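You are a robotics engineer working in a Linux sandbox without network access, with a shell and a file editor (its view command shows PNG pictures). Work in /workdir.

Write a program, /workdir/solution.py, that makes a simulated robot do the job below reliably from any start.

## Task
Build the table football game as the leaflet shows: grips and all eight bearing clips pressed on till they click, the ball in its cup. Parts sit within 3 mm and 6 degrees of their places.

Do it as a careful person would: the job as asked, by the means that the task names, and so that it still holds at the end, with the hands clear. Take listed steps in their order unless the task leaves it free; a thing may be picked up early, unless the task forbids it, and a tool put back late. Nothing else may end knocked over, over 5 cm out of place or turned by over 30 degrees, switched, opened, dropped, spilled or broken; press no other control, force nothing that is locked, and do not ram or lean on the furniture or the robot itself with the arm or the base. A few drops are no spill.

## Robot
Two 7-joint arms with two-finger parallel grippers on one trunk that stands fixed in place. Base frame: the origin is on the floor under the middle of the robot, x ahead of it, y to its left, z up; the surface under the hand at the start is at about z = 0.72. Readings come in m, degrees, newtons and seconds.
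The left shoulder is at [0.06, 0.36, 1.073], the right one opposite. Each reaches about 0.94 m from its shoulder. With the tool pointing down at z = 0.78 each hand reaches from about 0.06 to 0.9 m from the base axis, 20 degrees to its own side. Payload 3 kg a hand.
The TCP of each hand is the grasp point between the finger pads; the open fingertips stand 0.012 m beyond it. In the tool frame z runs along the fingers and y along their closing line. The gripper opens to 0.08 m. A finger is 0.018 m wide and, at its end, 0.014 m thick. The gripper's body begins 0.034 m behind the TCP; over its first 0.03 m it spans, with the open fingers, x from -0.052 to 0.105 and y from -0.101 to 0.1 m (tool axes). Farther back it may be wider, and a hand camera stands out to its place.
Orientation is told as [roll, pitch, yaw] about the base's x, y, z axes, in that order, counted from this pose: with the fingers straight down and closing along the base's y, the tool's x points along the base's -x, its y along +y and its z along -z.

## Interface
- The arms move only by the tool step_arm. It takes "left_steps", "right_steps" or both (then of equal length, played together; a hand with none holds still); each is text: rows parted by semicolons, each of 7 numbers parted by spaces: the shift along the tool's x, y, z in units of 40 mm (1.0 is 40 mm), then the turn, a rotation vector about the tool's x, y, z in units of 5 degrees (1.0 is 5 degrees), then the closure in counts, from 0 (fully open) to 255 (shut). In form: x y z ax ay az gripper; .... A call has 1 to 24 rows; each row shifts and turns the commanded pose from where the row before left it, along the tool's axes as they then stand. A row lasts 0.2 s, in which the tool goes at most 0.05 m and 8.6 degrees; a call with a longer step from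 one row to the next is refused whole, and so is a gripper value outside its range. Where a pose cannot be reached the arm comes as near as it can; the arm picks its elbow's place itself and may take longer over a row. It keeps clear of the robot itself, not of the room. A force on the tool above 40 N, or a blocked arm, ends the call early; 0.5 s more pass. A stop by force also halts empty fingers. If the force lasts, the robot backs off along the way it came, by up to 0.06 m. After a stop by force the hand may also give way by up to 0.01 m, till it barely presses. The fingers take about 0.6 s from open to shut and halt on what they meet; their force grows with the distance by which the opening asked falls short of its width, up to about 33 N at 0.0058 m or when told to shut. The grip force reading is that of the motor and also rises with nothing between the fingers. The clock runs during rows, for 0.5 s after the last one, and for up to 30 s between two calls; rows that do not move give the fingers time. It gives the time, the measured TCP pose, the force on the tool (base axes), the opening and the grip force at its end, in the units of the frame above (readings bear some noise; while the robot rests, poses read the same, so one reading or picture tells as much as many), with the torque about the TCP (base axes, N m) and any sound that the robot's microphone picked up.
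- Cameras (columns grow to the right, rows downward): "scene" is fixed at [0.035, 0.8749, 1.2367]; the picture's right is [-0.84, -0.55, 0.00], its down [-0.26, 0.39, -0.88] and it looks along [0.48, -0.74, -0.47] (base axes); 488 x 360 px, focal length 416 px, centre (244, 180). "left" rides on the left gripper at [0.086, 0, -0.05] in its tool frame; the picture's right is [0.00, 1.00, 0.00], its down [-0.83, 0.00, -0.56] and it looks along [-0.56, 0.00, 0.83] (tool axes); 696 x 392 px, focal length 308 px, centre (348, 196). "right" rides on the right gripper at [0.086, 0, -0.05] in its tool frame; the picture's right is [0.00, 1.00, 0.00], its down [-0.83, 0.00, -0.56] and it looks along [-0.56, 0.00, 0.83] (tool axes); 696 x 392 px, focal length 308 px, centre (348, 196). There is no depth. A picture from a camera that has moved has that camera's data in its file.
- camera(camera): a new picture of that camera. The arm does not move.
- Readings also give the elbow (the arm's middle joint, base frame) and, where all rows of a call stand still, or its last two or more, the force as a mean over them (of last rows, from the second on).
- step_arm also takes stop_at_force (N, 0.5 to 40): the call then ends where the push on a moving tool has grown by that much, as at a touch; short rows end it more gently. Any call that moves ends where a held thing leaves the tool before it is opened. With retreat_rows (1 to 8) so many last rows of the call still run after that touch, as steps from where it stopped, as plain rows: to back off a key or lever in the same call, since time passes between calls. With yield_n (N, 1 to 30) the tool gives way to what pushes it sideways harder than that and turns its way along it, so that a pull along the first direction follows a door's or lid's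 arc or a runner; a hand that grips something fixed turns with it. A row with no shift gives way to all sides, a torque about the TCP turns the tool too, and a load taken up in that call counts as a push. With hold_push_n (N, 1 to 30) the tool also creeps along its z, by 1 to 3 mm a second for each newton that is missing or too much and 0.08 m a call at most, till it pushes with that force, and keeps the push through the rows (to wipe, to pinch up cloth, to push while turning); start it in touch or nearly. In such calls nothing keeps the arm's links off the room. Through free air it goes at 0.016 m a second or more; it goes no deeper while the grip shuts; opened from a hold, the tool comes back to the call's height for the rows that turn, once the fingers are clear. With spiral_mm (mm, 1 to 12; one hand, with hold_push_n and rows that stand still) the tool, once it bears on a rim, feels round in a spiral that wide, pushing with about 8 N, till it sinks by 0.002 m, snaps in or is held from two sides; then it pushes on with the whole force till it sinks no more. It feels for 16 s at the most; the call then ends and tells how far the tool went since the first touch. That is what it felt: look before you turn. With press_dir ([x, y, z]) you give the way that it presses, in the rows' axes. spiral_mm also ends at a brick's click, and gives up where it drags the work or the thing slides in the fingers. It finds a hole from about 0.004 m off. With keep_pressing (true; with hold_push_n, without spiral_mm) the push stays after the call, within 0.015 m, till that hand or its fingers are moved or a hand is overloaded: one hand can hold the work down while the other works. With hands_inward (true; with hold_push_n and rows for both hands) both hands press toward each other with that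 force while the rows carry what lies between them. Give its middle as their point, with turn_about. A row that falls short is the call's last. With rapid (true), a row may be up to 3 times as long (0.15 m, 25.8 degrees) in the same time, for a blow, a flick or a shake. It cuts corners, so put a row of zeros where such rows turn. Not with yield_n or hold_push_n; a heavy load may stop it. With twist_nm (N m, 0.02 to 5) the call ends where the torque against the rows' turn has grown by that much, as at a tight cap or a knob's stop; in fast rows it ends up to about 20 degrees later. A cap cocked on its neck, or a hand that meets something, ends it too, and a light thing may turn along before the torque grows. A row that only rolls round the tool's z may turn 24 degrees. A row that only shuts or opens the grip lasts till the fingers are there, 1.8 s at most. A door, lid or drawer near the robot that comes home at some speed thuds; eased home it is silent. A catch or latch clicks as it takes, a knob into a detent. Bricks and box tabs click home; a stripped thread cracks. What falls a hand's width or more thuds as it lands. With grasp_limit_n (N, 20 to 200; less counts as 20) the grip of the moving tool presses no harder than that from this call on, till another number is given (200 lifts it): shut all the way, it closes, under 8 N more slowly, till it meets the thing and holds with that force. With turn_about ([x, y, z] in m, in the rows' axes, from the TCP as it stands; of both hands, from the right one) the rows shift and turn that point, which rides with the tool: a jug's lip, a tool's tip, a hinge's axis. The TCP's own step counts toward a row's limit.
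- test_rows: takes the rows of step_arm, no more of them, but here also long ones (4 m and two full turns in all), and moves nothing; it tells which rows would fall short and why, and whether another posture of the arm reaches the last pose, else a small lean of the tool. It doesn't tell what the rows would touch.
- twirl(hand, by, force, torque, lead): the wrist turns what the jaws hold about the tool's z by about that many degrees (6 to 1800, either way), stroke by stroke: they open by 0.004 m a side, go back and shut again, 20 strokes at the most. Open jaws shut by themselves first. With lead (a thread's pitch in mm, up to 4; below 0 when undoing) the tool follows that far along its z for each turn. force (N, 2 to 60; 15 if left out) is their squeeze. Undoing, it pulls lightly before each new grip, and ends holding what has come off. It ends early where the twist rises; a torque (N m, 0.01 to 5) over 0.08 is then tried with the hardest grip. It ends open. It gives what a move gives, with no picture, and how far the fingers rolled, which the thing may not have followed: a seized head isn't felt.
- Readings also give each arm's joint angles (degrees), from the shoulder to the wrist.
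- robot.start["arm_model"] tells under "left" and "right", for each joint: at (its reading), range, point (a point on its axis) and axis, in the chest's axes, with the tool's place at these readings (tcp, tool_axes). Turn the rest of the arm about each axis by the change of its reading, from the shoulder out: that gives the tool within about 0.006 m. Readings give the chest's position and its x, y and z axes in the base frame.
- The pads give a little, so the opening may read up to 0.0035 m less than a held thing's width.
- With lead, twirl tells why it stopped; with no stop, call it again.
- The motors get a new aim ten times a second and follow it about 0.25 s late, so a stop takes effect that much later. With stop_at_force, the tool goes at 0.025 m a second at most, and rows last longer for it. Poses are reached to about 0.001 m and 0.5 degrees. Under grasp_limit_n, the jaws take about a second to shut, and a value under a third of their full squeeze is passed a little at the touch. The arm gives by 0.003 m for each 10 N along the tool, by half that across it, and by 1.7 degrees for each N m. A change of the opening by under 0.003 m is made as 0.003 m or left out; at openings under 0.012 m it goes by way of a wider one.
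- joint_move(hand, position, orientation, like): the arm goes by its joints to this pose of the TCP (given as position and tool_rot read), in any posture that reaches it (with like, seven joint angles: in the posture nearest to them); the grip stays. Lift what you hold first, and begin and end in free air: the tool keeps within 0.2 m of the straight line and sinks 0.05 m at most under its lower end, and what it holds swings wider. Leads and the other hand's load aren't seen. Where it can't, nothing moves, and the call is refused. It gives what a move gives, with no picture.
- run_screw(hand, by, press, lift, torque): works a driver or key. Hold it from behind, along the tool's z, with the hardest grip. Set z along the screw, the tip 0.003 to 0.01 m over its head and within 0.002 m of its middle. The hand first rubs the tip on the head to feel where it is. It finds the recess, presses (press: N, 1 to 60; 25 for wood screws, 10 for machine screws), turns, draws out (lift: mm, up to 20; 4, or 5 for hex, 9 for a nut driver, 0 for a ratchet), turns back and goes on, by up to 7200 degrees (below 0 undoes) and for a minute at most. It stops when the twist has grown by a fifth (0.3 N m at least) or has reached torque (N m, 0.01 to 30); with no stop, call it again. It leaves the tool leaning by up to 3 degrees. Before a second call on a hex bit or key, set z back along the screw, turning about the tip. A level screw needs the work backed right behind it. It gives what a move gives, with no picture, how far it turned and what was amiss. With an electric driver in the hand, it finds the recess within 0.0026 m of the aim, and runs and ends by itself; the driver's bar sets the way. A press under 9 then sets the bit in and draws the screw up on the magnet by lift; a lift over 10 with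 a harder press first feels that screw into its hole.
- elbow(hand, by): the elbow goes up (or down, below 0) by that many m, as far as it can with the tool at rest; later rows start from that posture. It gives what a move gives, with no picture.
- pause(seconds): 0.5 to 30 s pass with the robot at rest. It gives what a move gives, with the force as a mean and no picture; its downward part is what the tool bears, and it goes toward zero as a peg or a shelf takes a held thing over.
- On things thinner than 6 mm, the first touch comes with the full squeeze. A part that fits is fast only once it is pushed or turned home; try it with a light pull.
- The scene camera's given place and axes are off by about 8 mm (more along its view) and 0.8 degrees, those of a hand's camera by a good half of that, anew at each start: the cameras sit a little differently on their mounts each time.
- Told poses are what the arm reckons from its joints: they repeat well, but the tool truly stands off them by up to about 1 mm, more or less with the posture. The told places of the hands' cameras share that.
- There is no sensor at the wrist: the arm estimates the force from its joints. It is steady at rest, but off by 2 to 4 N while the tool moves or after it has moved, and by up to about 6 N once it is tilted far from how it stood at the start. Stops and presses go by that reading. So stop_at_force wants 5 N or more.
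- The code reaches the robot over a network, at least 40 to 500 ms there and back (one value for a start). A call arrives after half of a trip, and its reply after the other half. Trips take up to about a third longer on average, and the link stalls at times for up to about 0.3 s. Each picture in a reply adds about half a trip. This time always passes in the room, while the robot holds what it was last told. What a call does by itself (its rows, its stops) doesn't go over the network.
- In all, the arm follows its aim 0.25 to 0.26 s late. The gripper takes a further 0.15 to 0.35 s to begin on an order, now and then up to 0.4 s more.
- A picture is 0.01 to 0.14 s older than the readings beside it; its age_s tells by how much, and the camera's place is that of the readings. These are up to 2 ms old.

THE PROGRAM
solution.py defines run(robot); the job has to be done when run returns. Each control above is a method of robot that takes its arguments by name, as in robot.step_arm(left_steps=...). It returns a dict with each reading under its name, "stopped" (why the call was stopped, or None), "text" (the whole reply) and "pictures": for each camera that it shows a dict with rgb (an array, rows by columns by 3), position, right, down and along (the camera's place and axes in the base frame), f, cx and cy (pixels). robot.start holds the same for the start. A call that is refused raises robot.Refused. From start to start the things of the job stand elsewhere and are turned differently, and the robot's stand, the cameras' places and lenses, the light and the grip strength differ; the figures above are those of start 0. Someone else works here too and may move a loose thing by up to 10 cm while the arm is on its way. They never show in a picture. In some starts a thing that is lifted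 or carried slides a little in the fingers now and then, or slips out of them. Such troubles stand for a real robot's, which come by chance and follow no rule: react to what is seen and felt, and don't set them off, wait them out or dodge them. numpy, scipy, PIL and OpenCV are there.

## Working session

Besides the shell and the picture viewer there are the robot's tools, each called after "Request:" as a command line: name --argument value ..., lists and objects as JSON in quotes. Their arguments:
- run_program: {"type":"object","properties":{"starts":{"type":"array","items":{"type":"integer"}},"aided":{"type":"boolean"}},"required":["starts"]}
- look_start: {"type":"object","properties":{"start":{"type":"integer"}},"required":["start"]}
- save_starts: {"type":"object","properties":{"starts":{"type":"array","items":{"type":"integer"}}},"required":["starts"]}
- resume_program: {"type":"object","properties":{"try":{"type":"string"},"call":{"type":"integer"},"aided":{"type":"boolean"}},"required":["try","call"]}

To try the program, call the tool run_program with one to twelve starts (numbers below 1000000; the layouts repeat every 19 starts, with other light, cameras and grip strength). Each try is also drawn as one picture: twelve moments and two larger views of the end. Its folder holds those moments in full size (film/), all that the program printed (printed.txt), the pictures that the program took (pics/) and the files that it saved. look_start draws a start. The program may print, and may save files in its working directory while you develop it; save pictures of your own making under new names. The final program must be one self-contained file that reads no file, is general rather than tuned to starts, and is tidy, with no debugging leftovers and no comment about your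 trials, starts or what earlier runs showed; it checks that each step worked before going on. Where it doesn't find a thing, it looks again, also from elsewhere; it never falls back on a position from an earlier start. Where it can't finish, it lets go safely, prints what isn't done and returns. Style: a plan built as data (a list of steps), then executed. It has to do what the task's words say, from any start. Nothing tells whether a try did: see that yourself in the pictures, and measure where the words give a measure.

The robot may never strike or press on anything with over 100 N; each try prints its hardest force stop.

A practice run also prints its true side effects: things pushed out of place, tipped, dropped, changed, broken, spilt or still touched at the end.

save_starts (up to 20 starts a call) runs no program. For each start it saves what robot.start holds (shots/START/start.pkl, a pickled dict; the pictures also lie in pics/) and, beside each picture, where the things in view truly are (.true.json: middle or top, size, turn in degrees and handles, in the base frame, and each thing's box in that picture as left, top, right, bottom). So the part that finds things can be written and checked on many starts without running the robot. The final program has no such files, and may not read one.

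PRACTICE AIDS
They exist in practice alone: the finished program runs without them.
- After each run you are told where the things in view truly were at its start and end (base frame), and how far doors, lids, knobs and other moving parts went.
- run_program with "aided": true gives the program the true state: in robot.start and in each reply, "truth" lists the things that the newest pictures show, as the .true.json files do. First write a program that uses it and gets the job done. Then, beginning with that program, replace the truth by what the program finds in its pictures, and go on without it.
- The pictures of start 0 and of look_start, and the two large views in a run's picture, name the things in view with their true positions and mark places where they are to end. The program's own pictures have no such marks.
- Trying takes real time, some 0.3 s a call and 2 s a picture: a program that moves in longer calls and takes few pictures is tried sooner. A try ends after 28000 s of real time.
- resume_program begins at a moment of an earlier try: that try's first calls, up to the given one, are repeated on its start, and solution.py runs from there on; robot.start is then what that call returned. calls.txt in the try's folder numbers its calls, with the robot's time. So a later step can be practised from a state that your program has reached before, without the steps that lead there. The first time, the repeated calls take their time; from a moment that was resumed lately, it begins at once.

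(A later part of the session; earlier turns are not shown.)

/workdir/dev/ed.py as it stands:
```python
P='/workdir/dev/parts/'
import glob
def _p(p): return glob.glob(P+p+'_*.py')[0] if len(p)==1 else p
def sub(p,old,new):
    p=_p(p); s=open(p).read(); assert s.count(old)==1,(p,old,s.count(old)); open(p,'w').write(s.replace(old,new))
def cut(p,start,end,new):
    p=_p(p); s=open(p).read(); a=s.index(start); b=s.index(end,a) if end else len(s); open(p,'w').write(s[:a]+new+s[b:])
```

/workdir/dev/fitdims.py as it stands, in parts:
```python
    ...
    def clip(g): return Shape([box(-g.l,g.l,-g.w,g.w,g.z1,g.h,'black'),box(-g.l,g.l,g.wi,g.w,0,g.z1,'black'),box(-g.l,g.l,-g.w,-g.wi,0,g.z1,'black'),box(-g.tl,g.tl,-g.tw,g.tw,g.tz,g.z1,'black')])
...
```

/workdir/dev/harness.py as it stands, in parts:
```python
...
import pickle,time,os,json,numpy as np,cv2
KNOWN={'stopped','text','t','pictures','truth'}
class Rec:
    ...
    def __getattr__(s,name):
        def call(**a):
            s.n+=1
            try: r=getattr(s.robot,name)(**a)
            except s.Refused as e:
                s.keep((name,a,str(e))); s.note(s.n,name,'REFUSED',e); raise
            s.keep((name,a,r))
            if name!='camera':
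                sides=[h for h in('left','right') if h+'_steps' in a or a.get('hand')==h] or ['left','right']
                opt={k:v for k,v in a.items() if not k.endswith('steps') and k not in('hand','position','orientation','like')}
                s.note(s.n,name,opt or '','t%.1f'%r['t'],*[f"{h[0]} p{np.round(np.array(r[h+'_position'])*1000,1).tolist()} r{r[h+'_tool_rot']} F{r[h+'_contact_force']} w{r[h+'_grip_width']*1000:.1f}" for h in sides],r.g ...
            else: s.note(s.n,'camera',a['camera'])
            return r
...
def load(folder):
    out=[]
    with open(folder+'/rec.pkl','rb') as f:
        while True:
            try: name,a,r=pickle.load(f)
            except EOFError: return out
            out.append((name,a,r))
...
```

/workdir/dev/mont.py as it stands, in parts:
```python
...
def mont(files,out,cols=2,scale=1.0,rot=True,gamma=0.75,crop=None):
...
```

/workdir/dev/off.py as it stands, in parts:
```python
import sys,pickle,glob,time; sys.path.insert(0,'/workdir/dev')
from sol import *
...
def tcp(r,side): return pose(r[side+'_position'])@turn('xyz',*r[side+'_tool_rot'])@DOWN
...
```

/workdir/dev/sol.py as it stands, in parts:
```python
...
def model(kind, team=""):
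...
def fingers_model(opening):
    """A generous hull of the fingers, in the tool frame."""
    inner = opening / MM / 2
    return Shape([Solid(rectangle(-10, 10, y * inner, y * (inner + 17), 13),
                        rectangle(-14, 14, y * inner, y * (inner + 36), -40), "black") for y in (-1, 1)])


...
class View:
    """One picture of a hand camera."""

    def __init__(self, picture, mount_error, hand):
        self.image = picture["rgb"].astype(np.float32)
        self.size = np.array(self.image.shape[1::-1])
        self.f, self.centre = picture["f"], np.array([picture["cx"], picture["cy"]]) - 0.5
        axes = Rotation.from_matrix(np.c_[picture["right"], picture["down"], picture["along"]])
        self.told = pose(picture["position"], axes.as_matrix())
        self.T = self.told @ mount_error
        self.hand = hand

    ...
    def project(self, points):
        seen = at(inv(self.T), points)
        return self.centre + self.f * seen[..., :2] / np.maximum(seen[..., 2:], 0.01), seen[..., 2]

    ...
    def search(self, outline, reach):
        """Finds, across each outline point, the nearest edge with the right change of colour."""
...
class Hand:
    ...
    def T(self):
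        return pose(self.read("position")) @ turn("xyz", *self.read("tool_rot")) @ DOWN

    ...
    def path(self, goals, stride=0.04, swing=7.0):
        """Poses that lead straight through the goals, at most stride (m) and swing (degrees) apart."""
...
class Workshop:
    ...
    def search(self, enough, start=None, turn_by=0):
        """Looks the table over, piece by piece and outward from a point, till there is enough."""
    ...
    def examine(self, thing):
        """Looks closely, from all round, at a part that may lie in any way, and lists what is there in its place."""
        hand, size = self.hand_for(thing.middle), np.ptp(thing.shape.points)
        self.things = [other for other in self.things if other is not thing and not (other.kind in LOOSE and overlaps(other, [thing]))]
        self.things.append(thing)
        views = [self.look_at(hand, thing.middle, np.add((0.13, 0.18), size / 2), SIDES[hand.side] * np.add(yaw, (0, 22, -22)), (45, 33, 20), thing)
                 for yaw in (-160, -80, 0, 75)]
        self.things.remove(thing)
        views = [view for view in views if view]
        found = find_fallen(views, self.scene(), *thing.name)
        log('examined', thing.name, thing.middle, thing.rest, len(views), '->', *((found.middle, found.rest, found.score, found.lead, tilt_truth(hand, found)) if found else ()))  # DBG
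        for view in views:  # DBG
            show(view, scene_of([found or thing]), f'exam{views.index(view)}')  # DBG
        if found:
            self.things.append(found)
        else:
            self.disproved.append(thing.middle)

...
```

```bash
cd /workdir; for s in 11 12 13 14 17 18; do echo "== $s"; awk '/^[0-9]/{n=$1} /examined|TROUBLE/{print n,$0}' runs/022_start$s/trace.txt | grep -v "('clip', '').*-> *$" | sed "s/np.float64//g; s/, /,/g; s/   # //; s/the held thing left.*//; s/examined //; s/press clip on.*TEST/TEST/" | cut -c1-165 | head -17; done; cat dev/mont.py
```

```text
== 11
324 TROUBLE TEST DROP clip
346 ('clip','') [0.5416,-0.1976,0.729] 0 4 -> [0.5416,-0.1974,0.729] 0 0.9342 221.3084 | bearing clip true[-0.6,-0.6,0.0] tilt0 h18
362 ('clip','') [0.4,-0.1417,0.729] 0 4 -> [0.244,-0.2329,0.7317] 5 0.5233 27.8492 | bearing clip true[224.0,-92.1,-2.7] tilt0 h18
394 ('clip','') [0.56,-0.41,0.729] 0 4 -> [0.5606,-0.4108,0.729] 0 0.8727 335.0197 | bearing clip true[-0.6,-0.2,-0.0] tilt0 h18
434 TROUBLE TEST DROP clip
456 ('clip','') [0.5022,-0.2847,0.729] 0 4 -> [0.5016,-0.2848,0.729] 0 0.9656 330.9086 | bearing clip true[-0.6,-0.2,0.0] tilt0 h18
488 ('clip','') [0.57,-0.35,0.729] 0 4 -> [0.5707,-0.3501,0.729] 0 0.9378 333.8864 | bearing clip true[-0.7,0.1,-0.0] tilt0 h18
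530 TROUBLE TEST DROP clip
552 ('clip','') [0.533,-0.2807,0.7294] 1 4 -> [0.5332,-0.2803,0.7294] 1 0.9105 152.8825 | bearing clip true[-1.2,-0.7,-0.4] tilt90 h19
600 ('clip','') [0.52,-0.3,0.7314] 0 4 -> [0.5205,-0.2995,0.729] 0 0.958 381.2587 | bearing clip true[-0.5,-0.5,0.0] tilt0 h18
640 TROUBLE TEST DROP clip
668 ('clip','') [0.6336,0.2314,0.7294] 1 4 -> [0.6338,0.2316,0.7294] 2 0.9053 116.4097 | rod grip true[-34.8,99.4,0.6] tilt90 h20
700 ('clip','') [0.5,0.27,0.7308] 0 4 -> [0.1901,0.4938,0.733] 3 0.6305 11.0798 | bearing clip true[349.9,-141.8,-4.0] tilt0 h18
726 ('clip','') [0.5,0.2697,0.729] 0 4 -> [0.5011,0.271,0.729] 0 0.6499 217.5184 | game ball true[-41.1,-63.0,1.0] tilt0 h20
== 12
221 TROUBLE lower blue goal TEST DROP goal
299 ('ball','') [0.3995,0.3885,0.7299] 0 4 -> [0.3994,0.3889,0.7299] 0 0.9615 inf | game ball true[0.6,0.1,0.1] tilt1 h20
456 ('ball','') [0.4002,0.3894,0.7299] 0 4 -> [0.3993,0.389,0.7299] 0 0.9859 inf | game ball true[0.7,-0.0,0.1] tilt1 h20
599 TROUBLE lower blue goal the left hand fell short by 103 mm (None)
602 TROUBLE lower blue goal the left hand fell short by 103 mm (None)
624 TROUBLE lay red keeper TEST DROP keeper
657 ('keeper','red') [0.5467,0.0023,0.7922] 0 4 -> [0.5468,0.0021,0.7926] 0 0.764 787.3905 | keeper rod true[-0.0,1.0,-0.4] tilt89 h63
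735 TROUBLE lay red striker TEST DROP striker
754 ('striker','red') [0.4646,-0.0809,0.7948] 0 4 -> [0.4643,-0.081,0.795] 0 0.855 731.41675 | striker rod true[1.1,-0.2,0.3] tilt119 h187
754 TROUBLE lay red striker no hand can reach the place of the striker
761 TROUBLE lay red striker no hand can reach the place of the striker
== 13
226 TROUBLE lower blue goal TEST DROP goal
249 ('goal','blue') [0.6244,0.1458,0.725] 1 4 -> [0.6184,0.1479,0.7365] 4 0.7789 5822.0967 | blue goal true[-1.4,1.1,-0.5] tilt90 h33
249 TROUBLE lower blue goal there is no room to take the goal
292 ('goal','blue') [0.54,0.16,0.7365] 4 4 -> [0.5486,0.154,0.7365] 4 0.8083 7453.963 | blue goal true[-1.6,1.0,-0.5] tilt90 h33
324 ('goal','blue') [0.62,0.29,0.7467] 0 4 -> [0.612,0.2979,0.7438] 0 0.8658 9442.947 | blue goal true[-1.0,0.1,0.2] tilt0 h48
397 TROUBLE lay blue striker TEST DROP striker
415 ('striker','blue') [0.6815,0.3046,0.7817] 0 4 -> [0.6809,0.3048,0.7807] 0 0.7019 871.001 | striker rod true[-2.1,0.1,-0.3] tilt90 h63
464 TROUBLE TEST DROP clip
488 ('clip','') [0.4772,-0.0117,0.7365] 0 4 -> [0.4544,0.1383,0.729] 5 0.856 186.7055 | red goal true[32.6,-146.3,28.0] tilt0 h48
540 TROUBLE TEST DROP clip
562 ('clip','') [0.5521,0.1547,0.7294] 1 4 -> [0.5519,0.1546,0.7294] 1 0.9137 99.939 | bearing clip true[-96.9,-16.6,-0.4] tilt180 h18
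592 ('clip','') [0.53,0.38,0.7294] 1 4 -> [0.5677,0.6819,0.7274] 5 0.6686 9.6485 | game ball true[23.3,-196.9,2.6] tilt0 h20
601 TROUBLE press clip on the blue striker rod at the cup's wall the fingers did not shut on the clip as they should
625 ('clip','') [0.5875,-0.2215,0.729] 0 4 -> [0.5874,-0.2217,0.729] 0 0.9343 384.4559 | bearing clip true[0.6,-0.3,0.0] tilt0 h18
675 ('clip','') [0.49,0.22,0.729] 0 4 -> [0.4927,0.2204,0.729] 0 0.8548 242.0843 | bearing clip true[-1.7,0.6,0.0] tilt0 h18
733 TROUBLE TEST DROP clip
755 ('clip','') [0.5865,0.4782,0.7294] 1 4 -> [0.3993,0.3694,0.733] 3 0.625 15.6015 | rod grip true[102.7,-64.4,-3.0] tilt90 h20
== 14
129 TROUBLE lower red goal TEST DROP goal
150 ('goal','red') [0.5133,-0.0439,0.7423] 3 4 -> [0.5101,-0.0495,0.7525] 4 0.9114 3449.5117 | red goal true[-0.1,0.5,-0.5] tilt90 h33
168 ('clip','') [0.5271,0.0709,0.729] 0 4 -> [0.5089,0.2202,0.726] 3 0.5157 5.5756 | game ball true[-50.9,-31.2,4.0] tilt0 h20
187 TROUBLE lower red goal there is no room to take the goal
195 TROUBLE lower red goal there is no room to take the goal
215 TROUBLE lower blue goal TEST DROP goal
239 ('goal','blue') [0.674,0.0853,0.7239] 1 4 -> [0.6717,0.0882,0.7332] 4 0.5778 462.07812 | blue goal true[0.3,-1.2,2.8] tilt90 h33
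284 ('clip','') [0.5575,0.2157,0.729] 0 4 -> [0.5576,0.2162,0.729] 0 0.8631 296.3756 | rod grip true[67.4,-0.2,1.0] tilt90 h20
300 ('clip','') [0.6846,0.035,0.729] 0 4 -> [0.5882,0.1741,0.8201] 3 0.6056 10.5599 | rod grip true[36.8,41.9,-90.1] tilt90 h20
319 TROUBLE lower blue goal the left hand has met something
353 ('grip','blue') [0.6933,0.0914,0.73] 0 4 ->
379 ('goal','blue') [0.669,0.0603,0.7438] 0 4 -> [0.6739,0.0857,0.7365] 4 0.8192 4547.422 | blue goal true[0.1,1.3,-0.5] tilt90 h33
390 TROUBLE lower blue goal the left arm was stopped: stopped (left hand): 
== 17
80 TROUBLE lower red goal TEST DROP goal
238 ('goal','red') [0.7424,-0.3363,0.7438] 0 4 ->
346 ('grip','red') [0.7729,-0.1933,0.73] 0 4 -> [0.8426,0.0072,0.7495] 0 0.5651 0.0 | bearing clip true[-75.6,-179.2,-20.5] tilt0 h18
362 ('clip','') [0.7839,-0.3168,0.729] 0 4 -> [0.7371,-0.0936,0.7276] 0 0.5354 23.298 | bearing clip true[29.9,-78.4,1.4] tilt0 h18
420 ('goal','red') [0.8521,-0.0166,0.7333] 2 1 ->
420 ('ball','') [0.7889,-0.53,0.7299] 0 0 ->
484 ('clip','') [0.7273,-0.3633,0.729] 0 4 -> [0.5096,-0.2362,0.731] 3 0.5935 6.2026 | rod grip true[-33.6,38.2,-1.0] tilt90 h20
500 ('clip','') [0.7247,-0.3972,0.729] 0 4 -> [1.1485,-0.5274,0.7269] 0 0.5911 3.6951 | striker rod true[-448.5,189.4,36.1] tilt90 h63
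533 TROUBLE lower red goal no goal is to be seen
653 ('goal','red') [0.7525,-0.2977,0.7438] 0 4 ->
669 ('grip','red') [0.782,-0.1989,0.73] 0 4 ->
685 ('clip','') [0.7725,-0.1784,0.729] 0 4 -> [0.7749,0.2277,0.7415] 3 0.9129 10.0352 | blue goal true[21.1,19.3,2.5] tilt0 h48
717 ('clip','') [0.7615,-0.1927,0.729] 0 4 -> [0.7748,0.2272,0.7417] 3 0.7946 10.7587 | blue goal true[21.2,19.8,2.3] tilt0 h48
733 ('clip','') [0.7639,-0.1748,0.729] 0 4 -> [0.7667,-0.1725,0.729] 0 0.8643 261.539 | bearing clip true[0.3,0.5,0.0] tilt0 h18
855 ('clip','') [0.8086,-0.2159,0.729] 0 2 -> [0.8584,-0.1567,0.7795] 2 0.6764 1.9111 | bearing clip true[-91.4,-15.3,-50.5] tilt0 h18
855 TROUBLE lower red goal no goal is to be seen
896 TROUBLE lower blue goal TEST DROP goal
== 18
146 TROUBLE lower blue goal TEST DROP goal
166 ('goal','blue') [0.8223,-0.0042,0.7432] 4 3 -> [0.8236,-0.0035,0.7432] 4 0.8871 2467.0107 | blue goal true[0.4,-0.5,-0.2] tilt108 h46
216 ('goal','blue') [0.8054,0.0032,0.7418] 2 4 ->
226 ('grip','blue') [0.8476,-0.0163,0.73] 0 2 -> [0.9127,-0.047,0.7966] 0 0.5111 340.9144 | blue goal true[-88.7,43.0,-53.6] tilt108 h46
276 ('goal','blue') [0.8232,-0.0048,0.7427] 4 3 ->
294 ('goal','blue') [0.8233,-0.0039,0.743] 4 3 -> [0.8255,-0.0029,0.7313] 3 0.5419 1786.3105 | blue goal true[-1.5,-1.1,11.7] tilt108 h46
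366 ('goal','blue') [0.8233,-0.0049,0.7425] 4 3 ->
384 ('goal','blue') [0.8233,-0.0042,0.7437] 4 3 -> [0.8238,-0.0036,0.7433] 4 0.9191 3584.375 | blue goal true[0.2,-0.4,-0.3] tilt108 h46
426 ('goal','blue') [0.8223,-0.0045,0.7427] 4 3 ->
476 ('goal','blue') [0.8232,-0.0043,0.7437] 4 3 -> [0.8238,-0.0037,0.7433] 4 0.9122 3605.1836 | blue goal true[0.2,-0.3,-0.3] tilt108 h46
508 ('goal','blue') [0.57,-0.36,0.7365] 4 4 -> [0.5624,-0.3523,0.7365] 4 0.9929 10301.232 | blue goal true[0.6,0.3,-0.5] tilt90 h33
518 TROUBLE lower blue goal the right hand fell short by 1 mm (stopped in row 1 (right hand): 
540 ('goal','blue') [0.5886,-0.2203,0.7449] 3 4 -> [0.5972,-0.216,0.7453] 4 0.9926 5558.4023 | blue goal true[0.8,-0.0,-0.3] tilt113 h49
566 ('grip','blue') [0.5811,-0.2251,0.73] 0 4 ->
592 ('ball','') [0.6,-0.2191,0.7299] 0 4 ->
630 ('grip','blue') [0.5851,-0.2017,0.73] 0 4 ->
684 ('goal','blue') [0.5831,-0.2184,0.763] 0 4 -> [0.5972,-0.2161,0.7451] 4 0.9901 3046.4922 | blue goal true[0.8,0.1,-0.1] tilt113 h49
import cv2,numpy as np,sys,glob
def mont(files,out,cols=2,scale=1.0,rot=True,gamma=0.75,crop=None):
    ims=[]
    for f in files:
        im=cv2.imread(f) if isinstance(f,str) else f
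        if rot: im=im[::-1,::-1]
        if crop: im=im[crop[1]:crop[3],crop[0]:crop[2]]
        im=(255*(im/255.)**gamma).astype(np.uint8)
        im=cv2.resize(im,None,fx=scale,fy=scale,interpolation=cv2.INTER_CUBIC)
        if isinstance(f,str): cv2.putText(im,f.split('/')[-1],(5,15),0,0.5,(0,255,255),1)
        ims.append(im)
    H=max(i.shape[0] for i in ims);W=max(i.shape[1] for i in ims)
    ims=[cv2.copyMakeBorder(i,0,H-i.shape[0],0,W-i.shape[1],0) for i in ims]
    while len(ims)%cols: ims.append(ims[0]*0)
    cv2.imwrite(out,np.vstack([np.hstack(ims[i:i+cols]) for i in range(0,len(ims),cols)]))
if __name__=='__main__':
    mont(sys.argv[4:],sys.argv[1],int(sys.argv[2]),float(sys.argv[3]))
```

```bash
cd /workdir; export OMP_NUM_THREADS=1; python - <<'EOF'
import sys; sys.path.insert(0,'dev')
from mont import mont
import glob
fs=[f'runs/022_start0/v202_exam{k}.jpg' for k in range(4)]+[f'runs/022_start3/v155_exam{k}.jpg' for k in range(4)]+[f'runs/022_start18/v166_exam{k}.jpg' for k in range(3)]+['runs/022_start14/v150_exam1.jpg']
mont(fs,'tmp/a.png',4,0.6,False,1,crop=(396,92,996,692))
EOF
```

```text
(no output)
```

View /workdir/tmp/a.png

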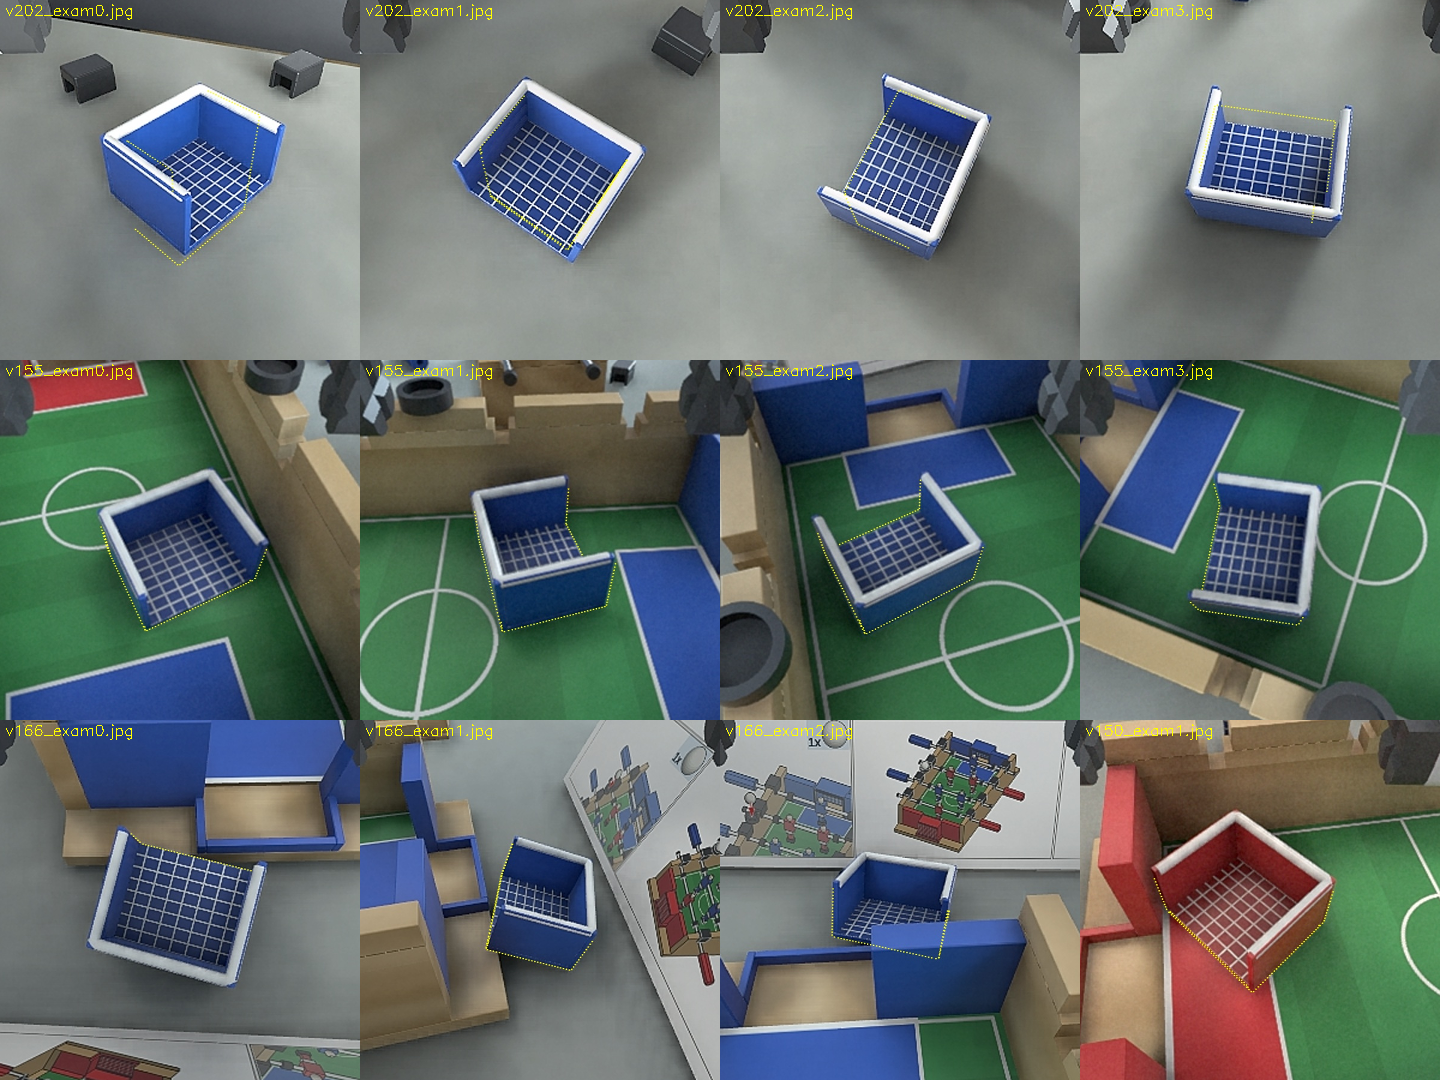

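```bash
cd /workdir; export OMP_NUM_THREADS=1; cat > dev/exams.py <<'EOF'
"""dev only: the examine cases of a batch as offline tests"""
import sys,re; sys.path.insert(0,'/workdir/dev')
from off import *
import harness,copy
def cases(batch):
    for f in sorted(glob.glob(f'/workdir/runs/{batch}_*')):
        name=f.split('/')[-1]; L=harness.load(f); n=0; camsn=[]; st=None; taken=[]; wide=[]; added=[]
        for l in open(f+'/trace.txt'):
            l=l.replace('np.float64','')
            if l[0].isdigit():
                n=int(l.split()[0])
                if l.split()[1]=='camera': camsn.append(n)
            if '@ state' in l: st=pickle.load(open(f'{f}/state_{l.split()[-1]}.pkl','rb')); taken=[]
            m=re.search(r'# take \w+ \w* ?(\w+) \[(.*?)\]',l)
            if m: taken.append(np.array(eval(m[2])))
            m=re.search(r"# examined (\(.*?\)) (\[.*?\]) (\d) (\d) ->(.*)",l)
            if m and st and int(m[4]):
                def view(k):
                    _,a,r=L[k]; side=a['camera']; h=st['hands'][side=='right']
                    return (side,{k:v for k,v in r.items() if k!='pictures'},r['pictures'][side],h['mount_error'])
                sh=st['shop']; things=[t for t in sh['things'] if not any(np.linalg.norm(t.T[:3,3]-p)<.012 for p in taken)]
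                known=[(t.kind,t.team,t.T) for t in things]+[('frame','',sh['frame'].T)]+[(p.kind,p.team,sh['frame'].T@p.T) for p in sh['built'].values()]
                yield dict(run=name,n=n,name=eval(m[1]),middle=np.array(eval(m[2])),rest=int(m[3]),old=m[5].strip(),known=known,edge=sh['edge'],
                           views=[view(k) for k in camsn[-int(m[4]):]],wide=[view(k) for k in camsn[-int(m[4])-2:-int(m[4])]])
def mkview(v):
    side,r,p,err=v
    return View(dict(p,rgb=cv2.imdecode(p['rgb'],1)),err,[(fingers_model(r[side+'_grip_width']),tcp(r,side))])
def known(c): return [(model(k,t),T) for k,t,T in c['known']]
def allcases(): return pickle.load(open('/workdir/tmp/exams.pkl','rb'))
def case(run,n): return next(c for c in allcases() if c['run']==run and c['n']==n)
if __name__=='__main__':
    C=[c for b in sys.argv[1:] for c in cases(b)]; pickle.dump(C,open('/workdir/tmp/exams.pkl','wb')); print(len(C))
EOF
python dev/exams.py 022; python - <<'EOF'
import sys; sys.path.insert(0,'dev')
from exams import *
ims=[]
for run,n,ks in (('022_start0',202,(0,3)),('022_start0',373,(0,1,2,3))):
    c=case(run,n)
    for k in ks:
        v=mkview(c['views'][k]); ims.append(v.image[116:276,268:428,::-1].astype(np.uint8))
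mont(ims,'tmp/a.png',3,3,False,0.8)
EOF
```

```text
211Traceback (most recent call last):
  File "<stdin>", line 7, in <module>
  File "/workdir/dev/exams.py", line 27, in mkview
    return View(dict(p,rgb=cv2.imdecode(p['rgb'],1)),err,[(fingers_model(r[side+'_grip_width']),tcp(r,side))])
                                                                         ~^^^^^^^^^^^^^^^^^^^^
KeyError: 'left_grip_width'
```

View /workdir/tmp/a.png

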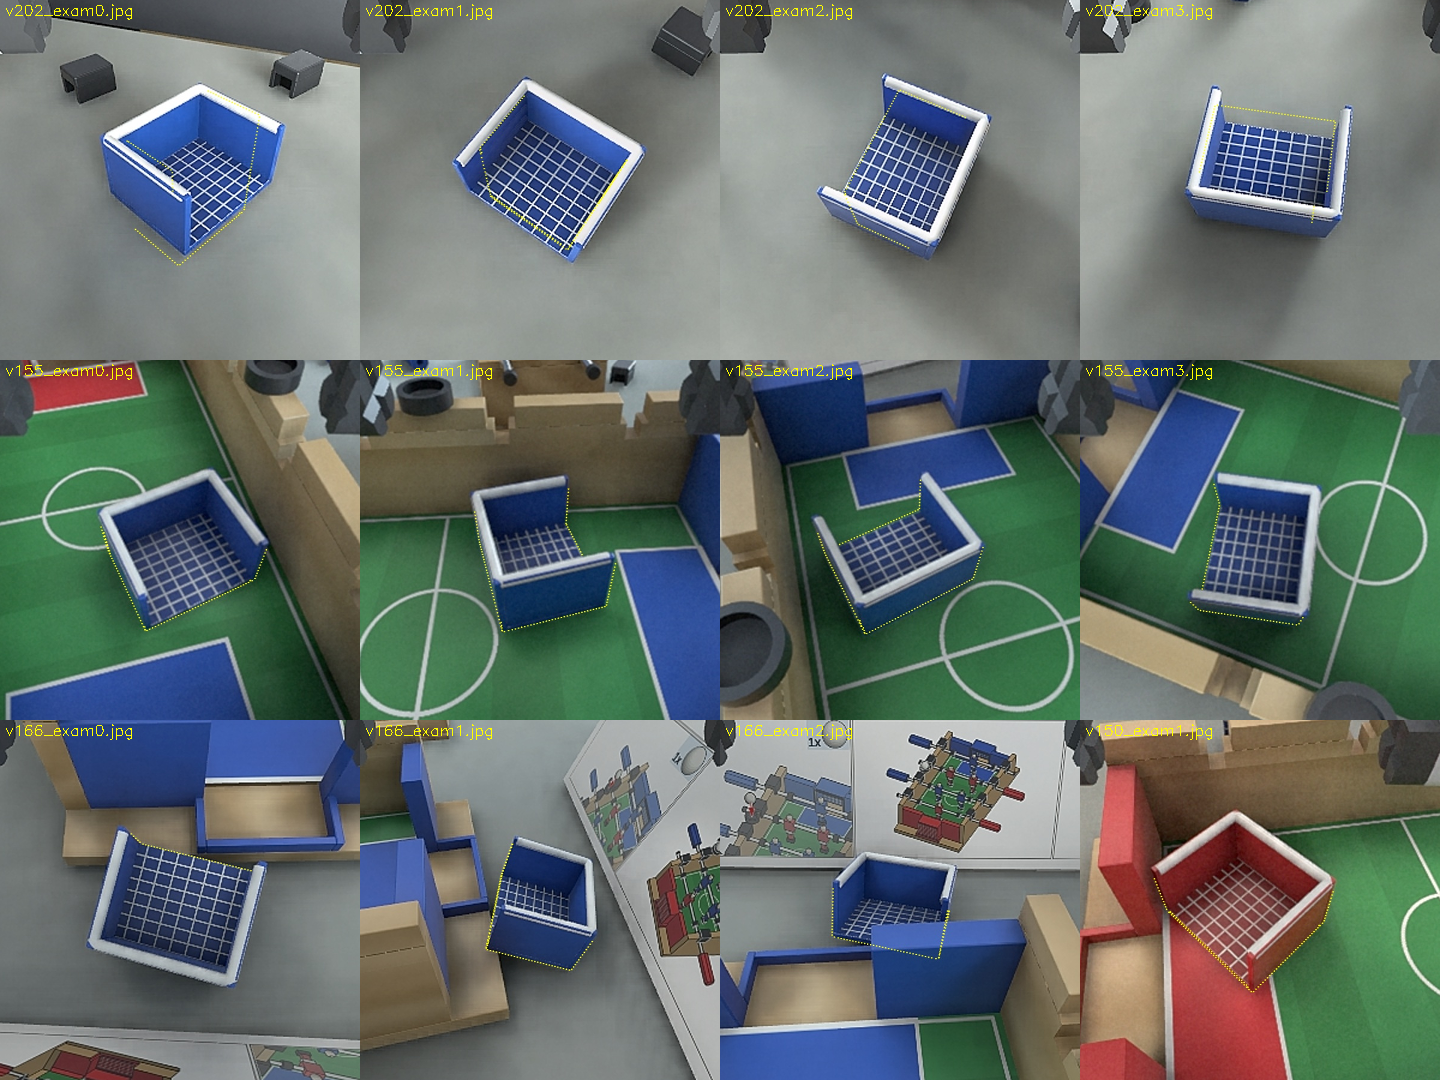

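```bash
cd /workdir; export OMP_NUM_THREADS=1; python - <<'EOF'
import sys; sys.path.insert(0,'dev')
from ed import *
sub('/workdir/dev/exams.py',"return (side,{k:v for k,v in r.items() if k!='pictures'},","q=next(e[2] for e in L[k::-1] if isinstance(e[2],dict) and side+'_position' in e[2])\n                    return (side,{k:v for k,v in q.items() if k.startswith(side)},")
EOF
python dev/exams.py 022; python - <<'EOF'
import sys; sys.path.insert(0,'dev')
from exams import *
ims=[]
for run,n,ks in (('022_start0',202,(0,3)),('022_start0',373,(0,1,2,3))):
    c=case(run,n)
    for k in ks:
        v=mkview(c['views'][k]); ims.append(v.image[116:276,268:428,::-1].astype(np.uint8))
mont(ims,'tmp/a.png',3,2.6,False,0.8)
EOF
```

```text
211
```

View /workdir/tmp/a.png

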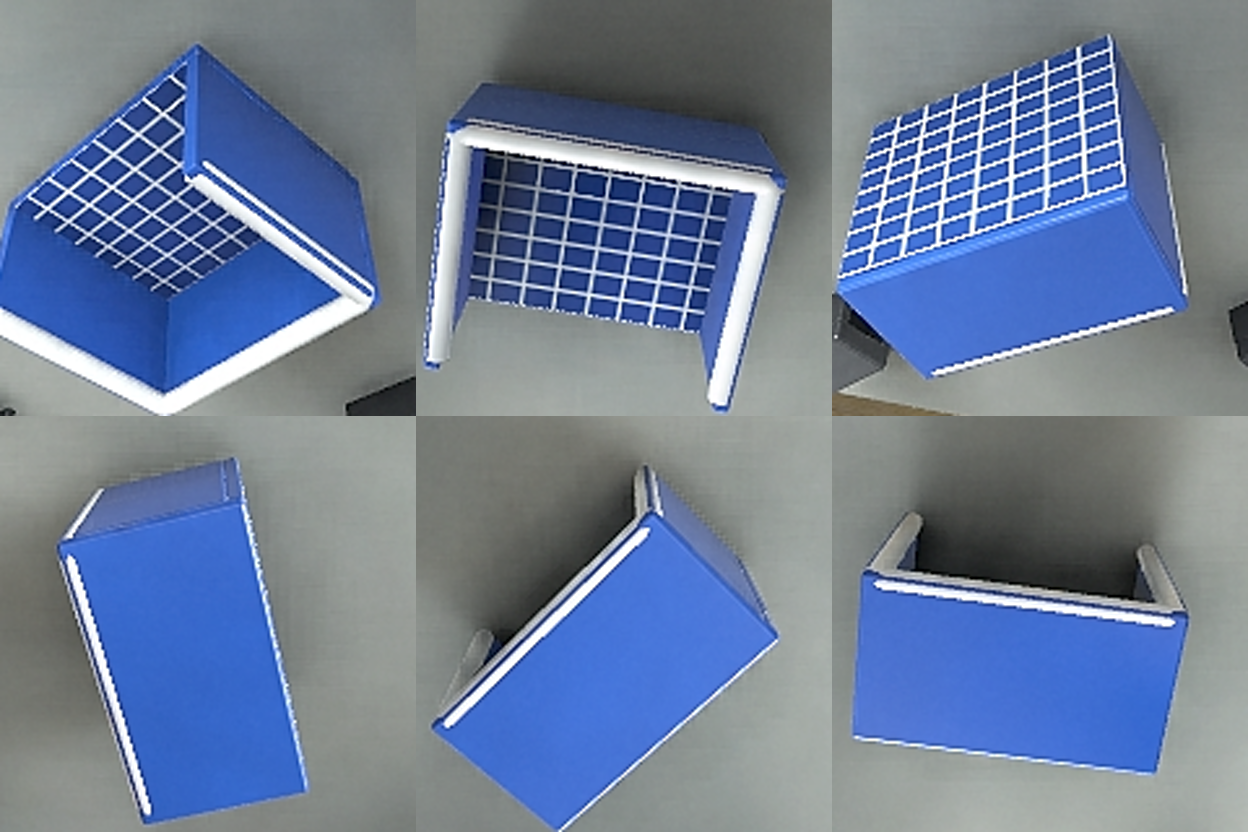

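```bash
cd /workdir; export OMP_NUM_THREADS=1; python - <<'EOF'
import sys; sys.path.insert(0,'dev')
from exams import *
ims=[]
C=allcases()
for run,n in (('022_start3',297),('022_start3',323),('022_start3',402),('022_start4',173),('022_start4',191),('022_start4',392),('022_start6',493),('022_start6',585),('022_start17',362),('022_start14',168),('022_start11',362),('022_start2',355)):
    c=next(c for c in C if c['run']==run and c['n']==n)
    for w in c['wide']:
        v=mkview(w); p=v.project(c['middle'])[0].astype(int); im=cv2.copyMakeBorder(v.image[...,::-1].astype(np.uint8),200,200,200,200,0)
        p=np.clip(p,-140,v.size+140)+200; im=im[p[1]-45:p[1]+45,p[0]-45:p[0]+45].copy(); cv2.circle(im,(45,45),18,(0,255,255),1); ims.append(im)
mont(ims,'tmp/a.png',8,1.8,False,0.8)
EOF
```

```text
(no output)
```

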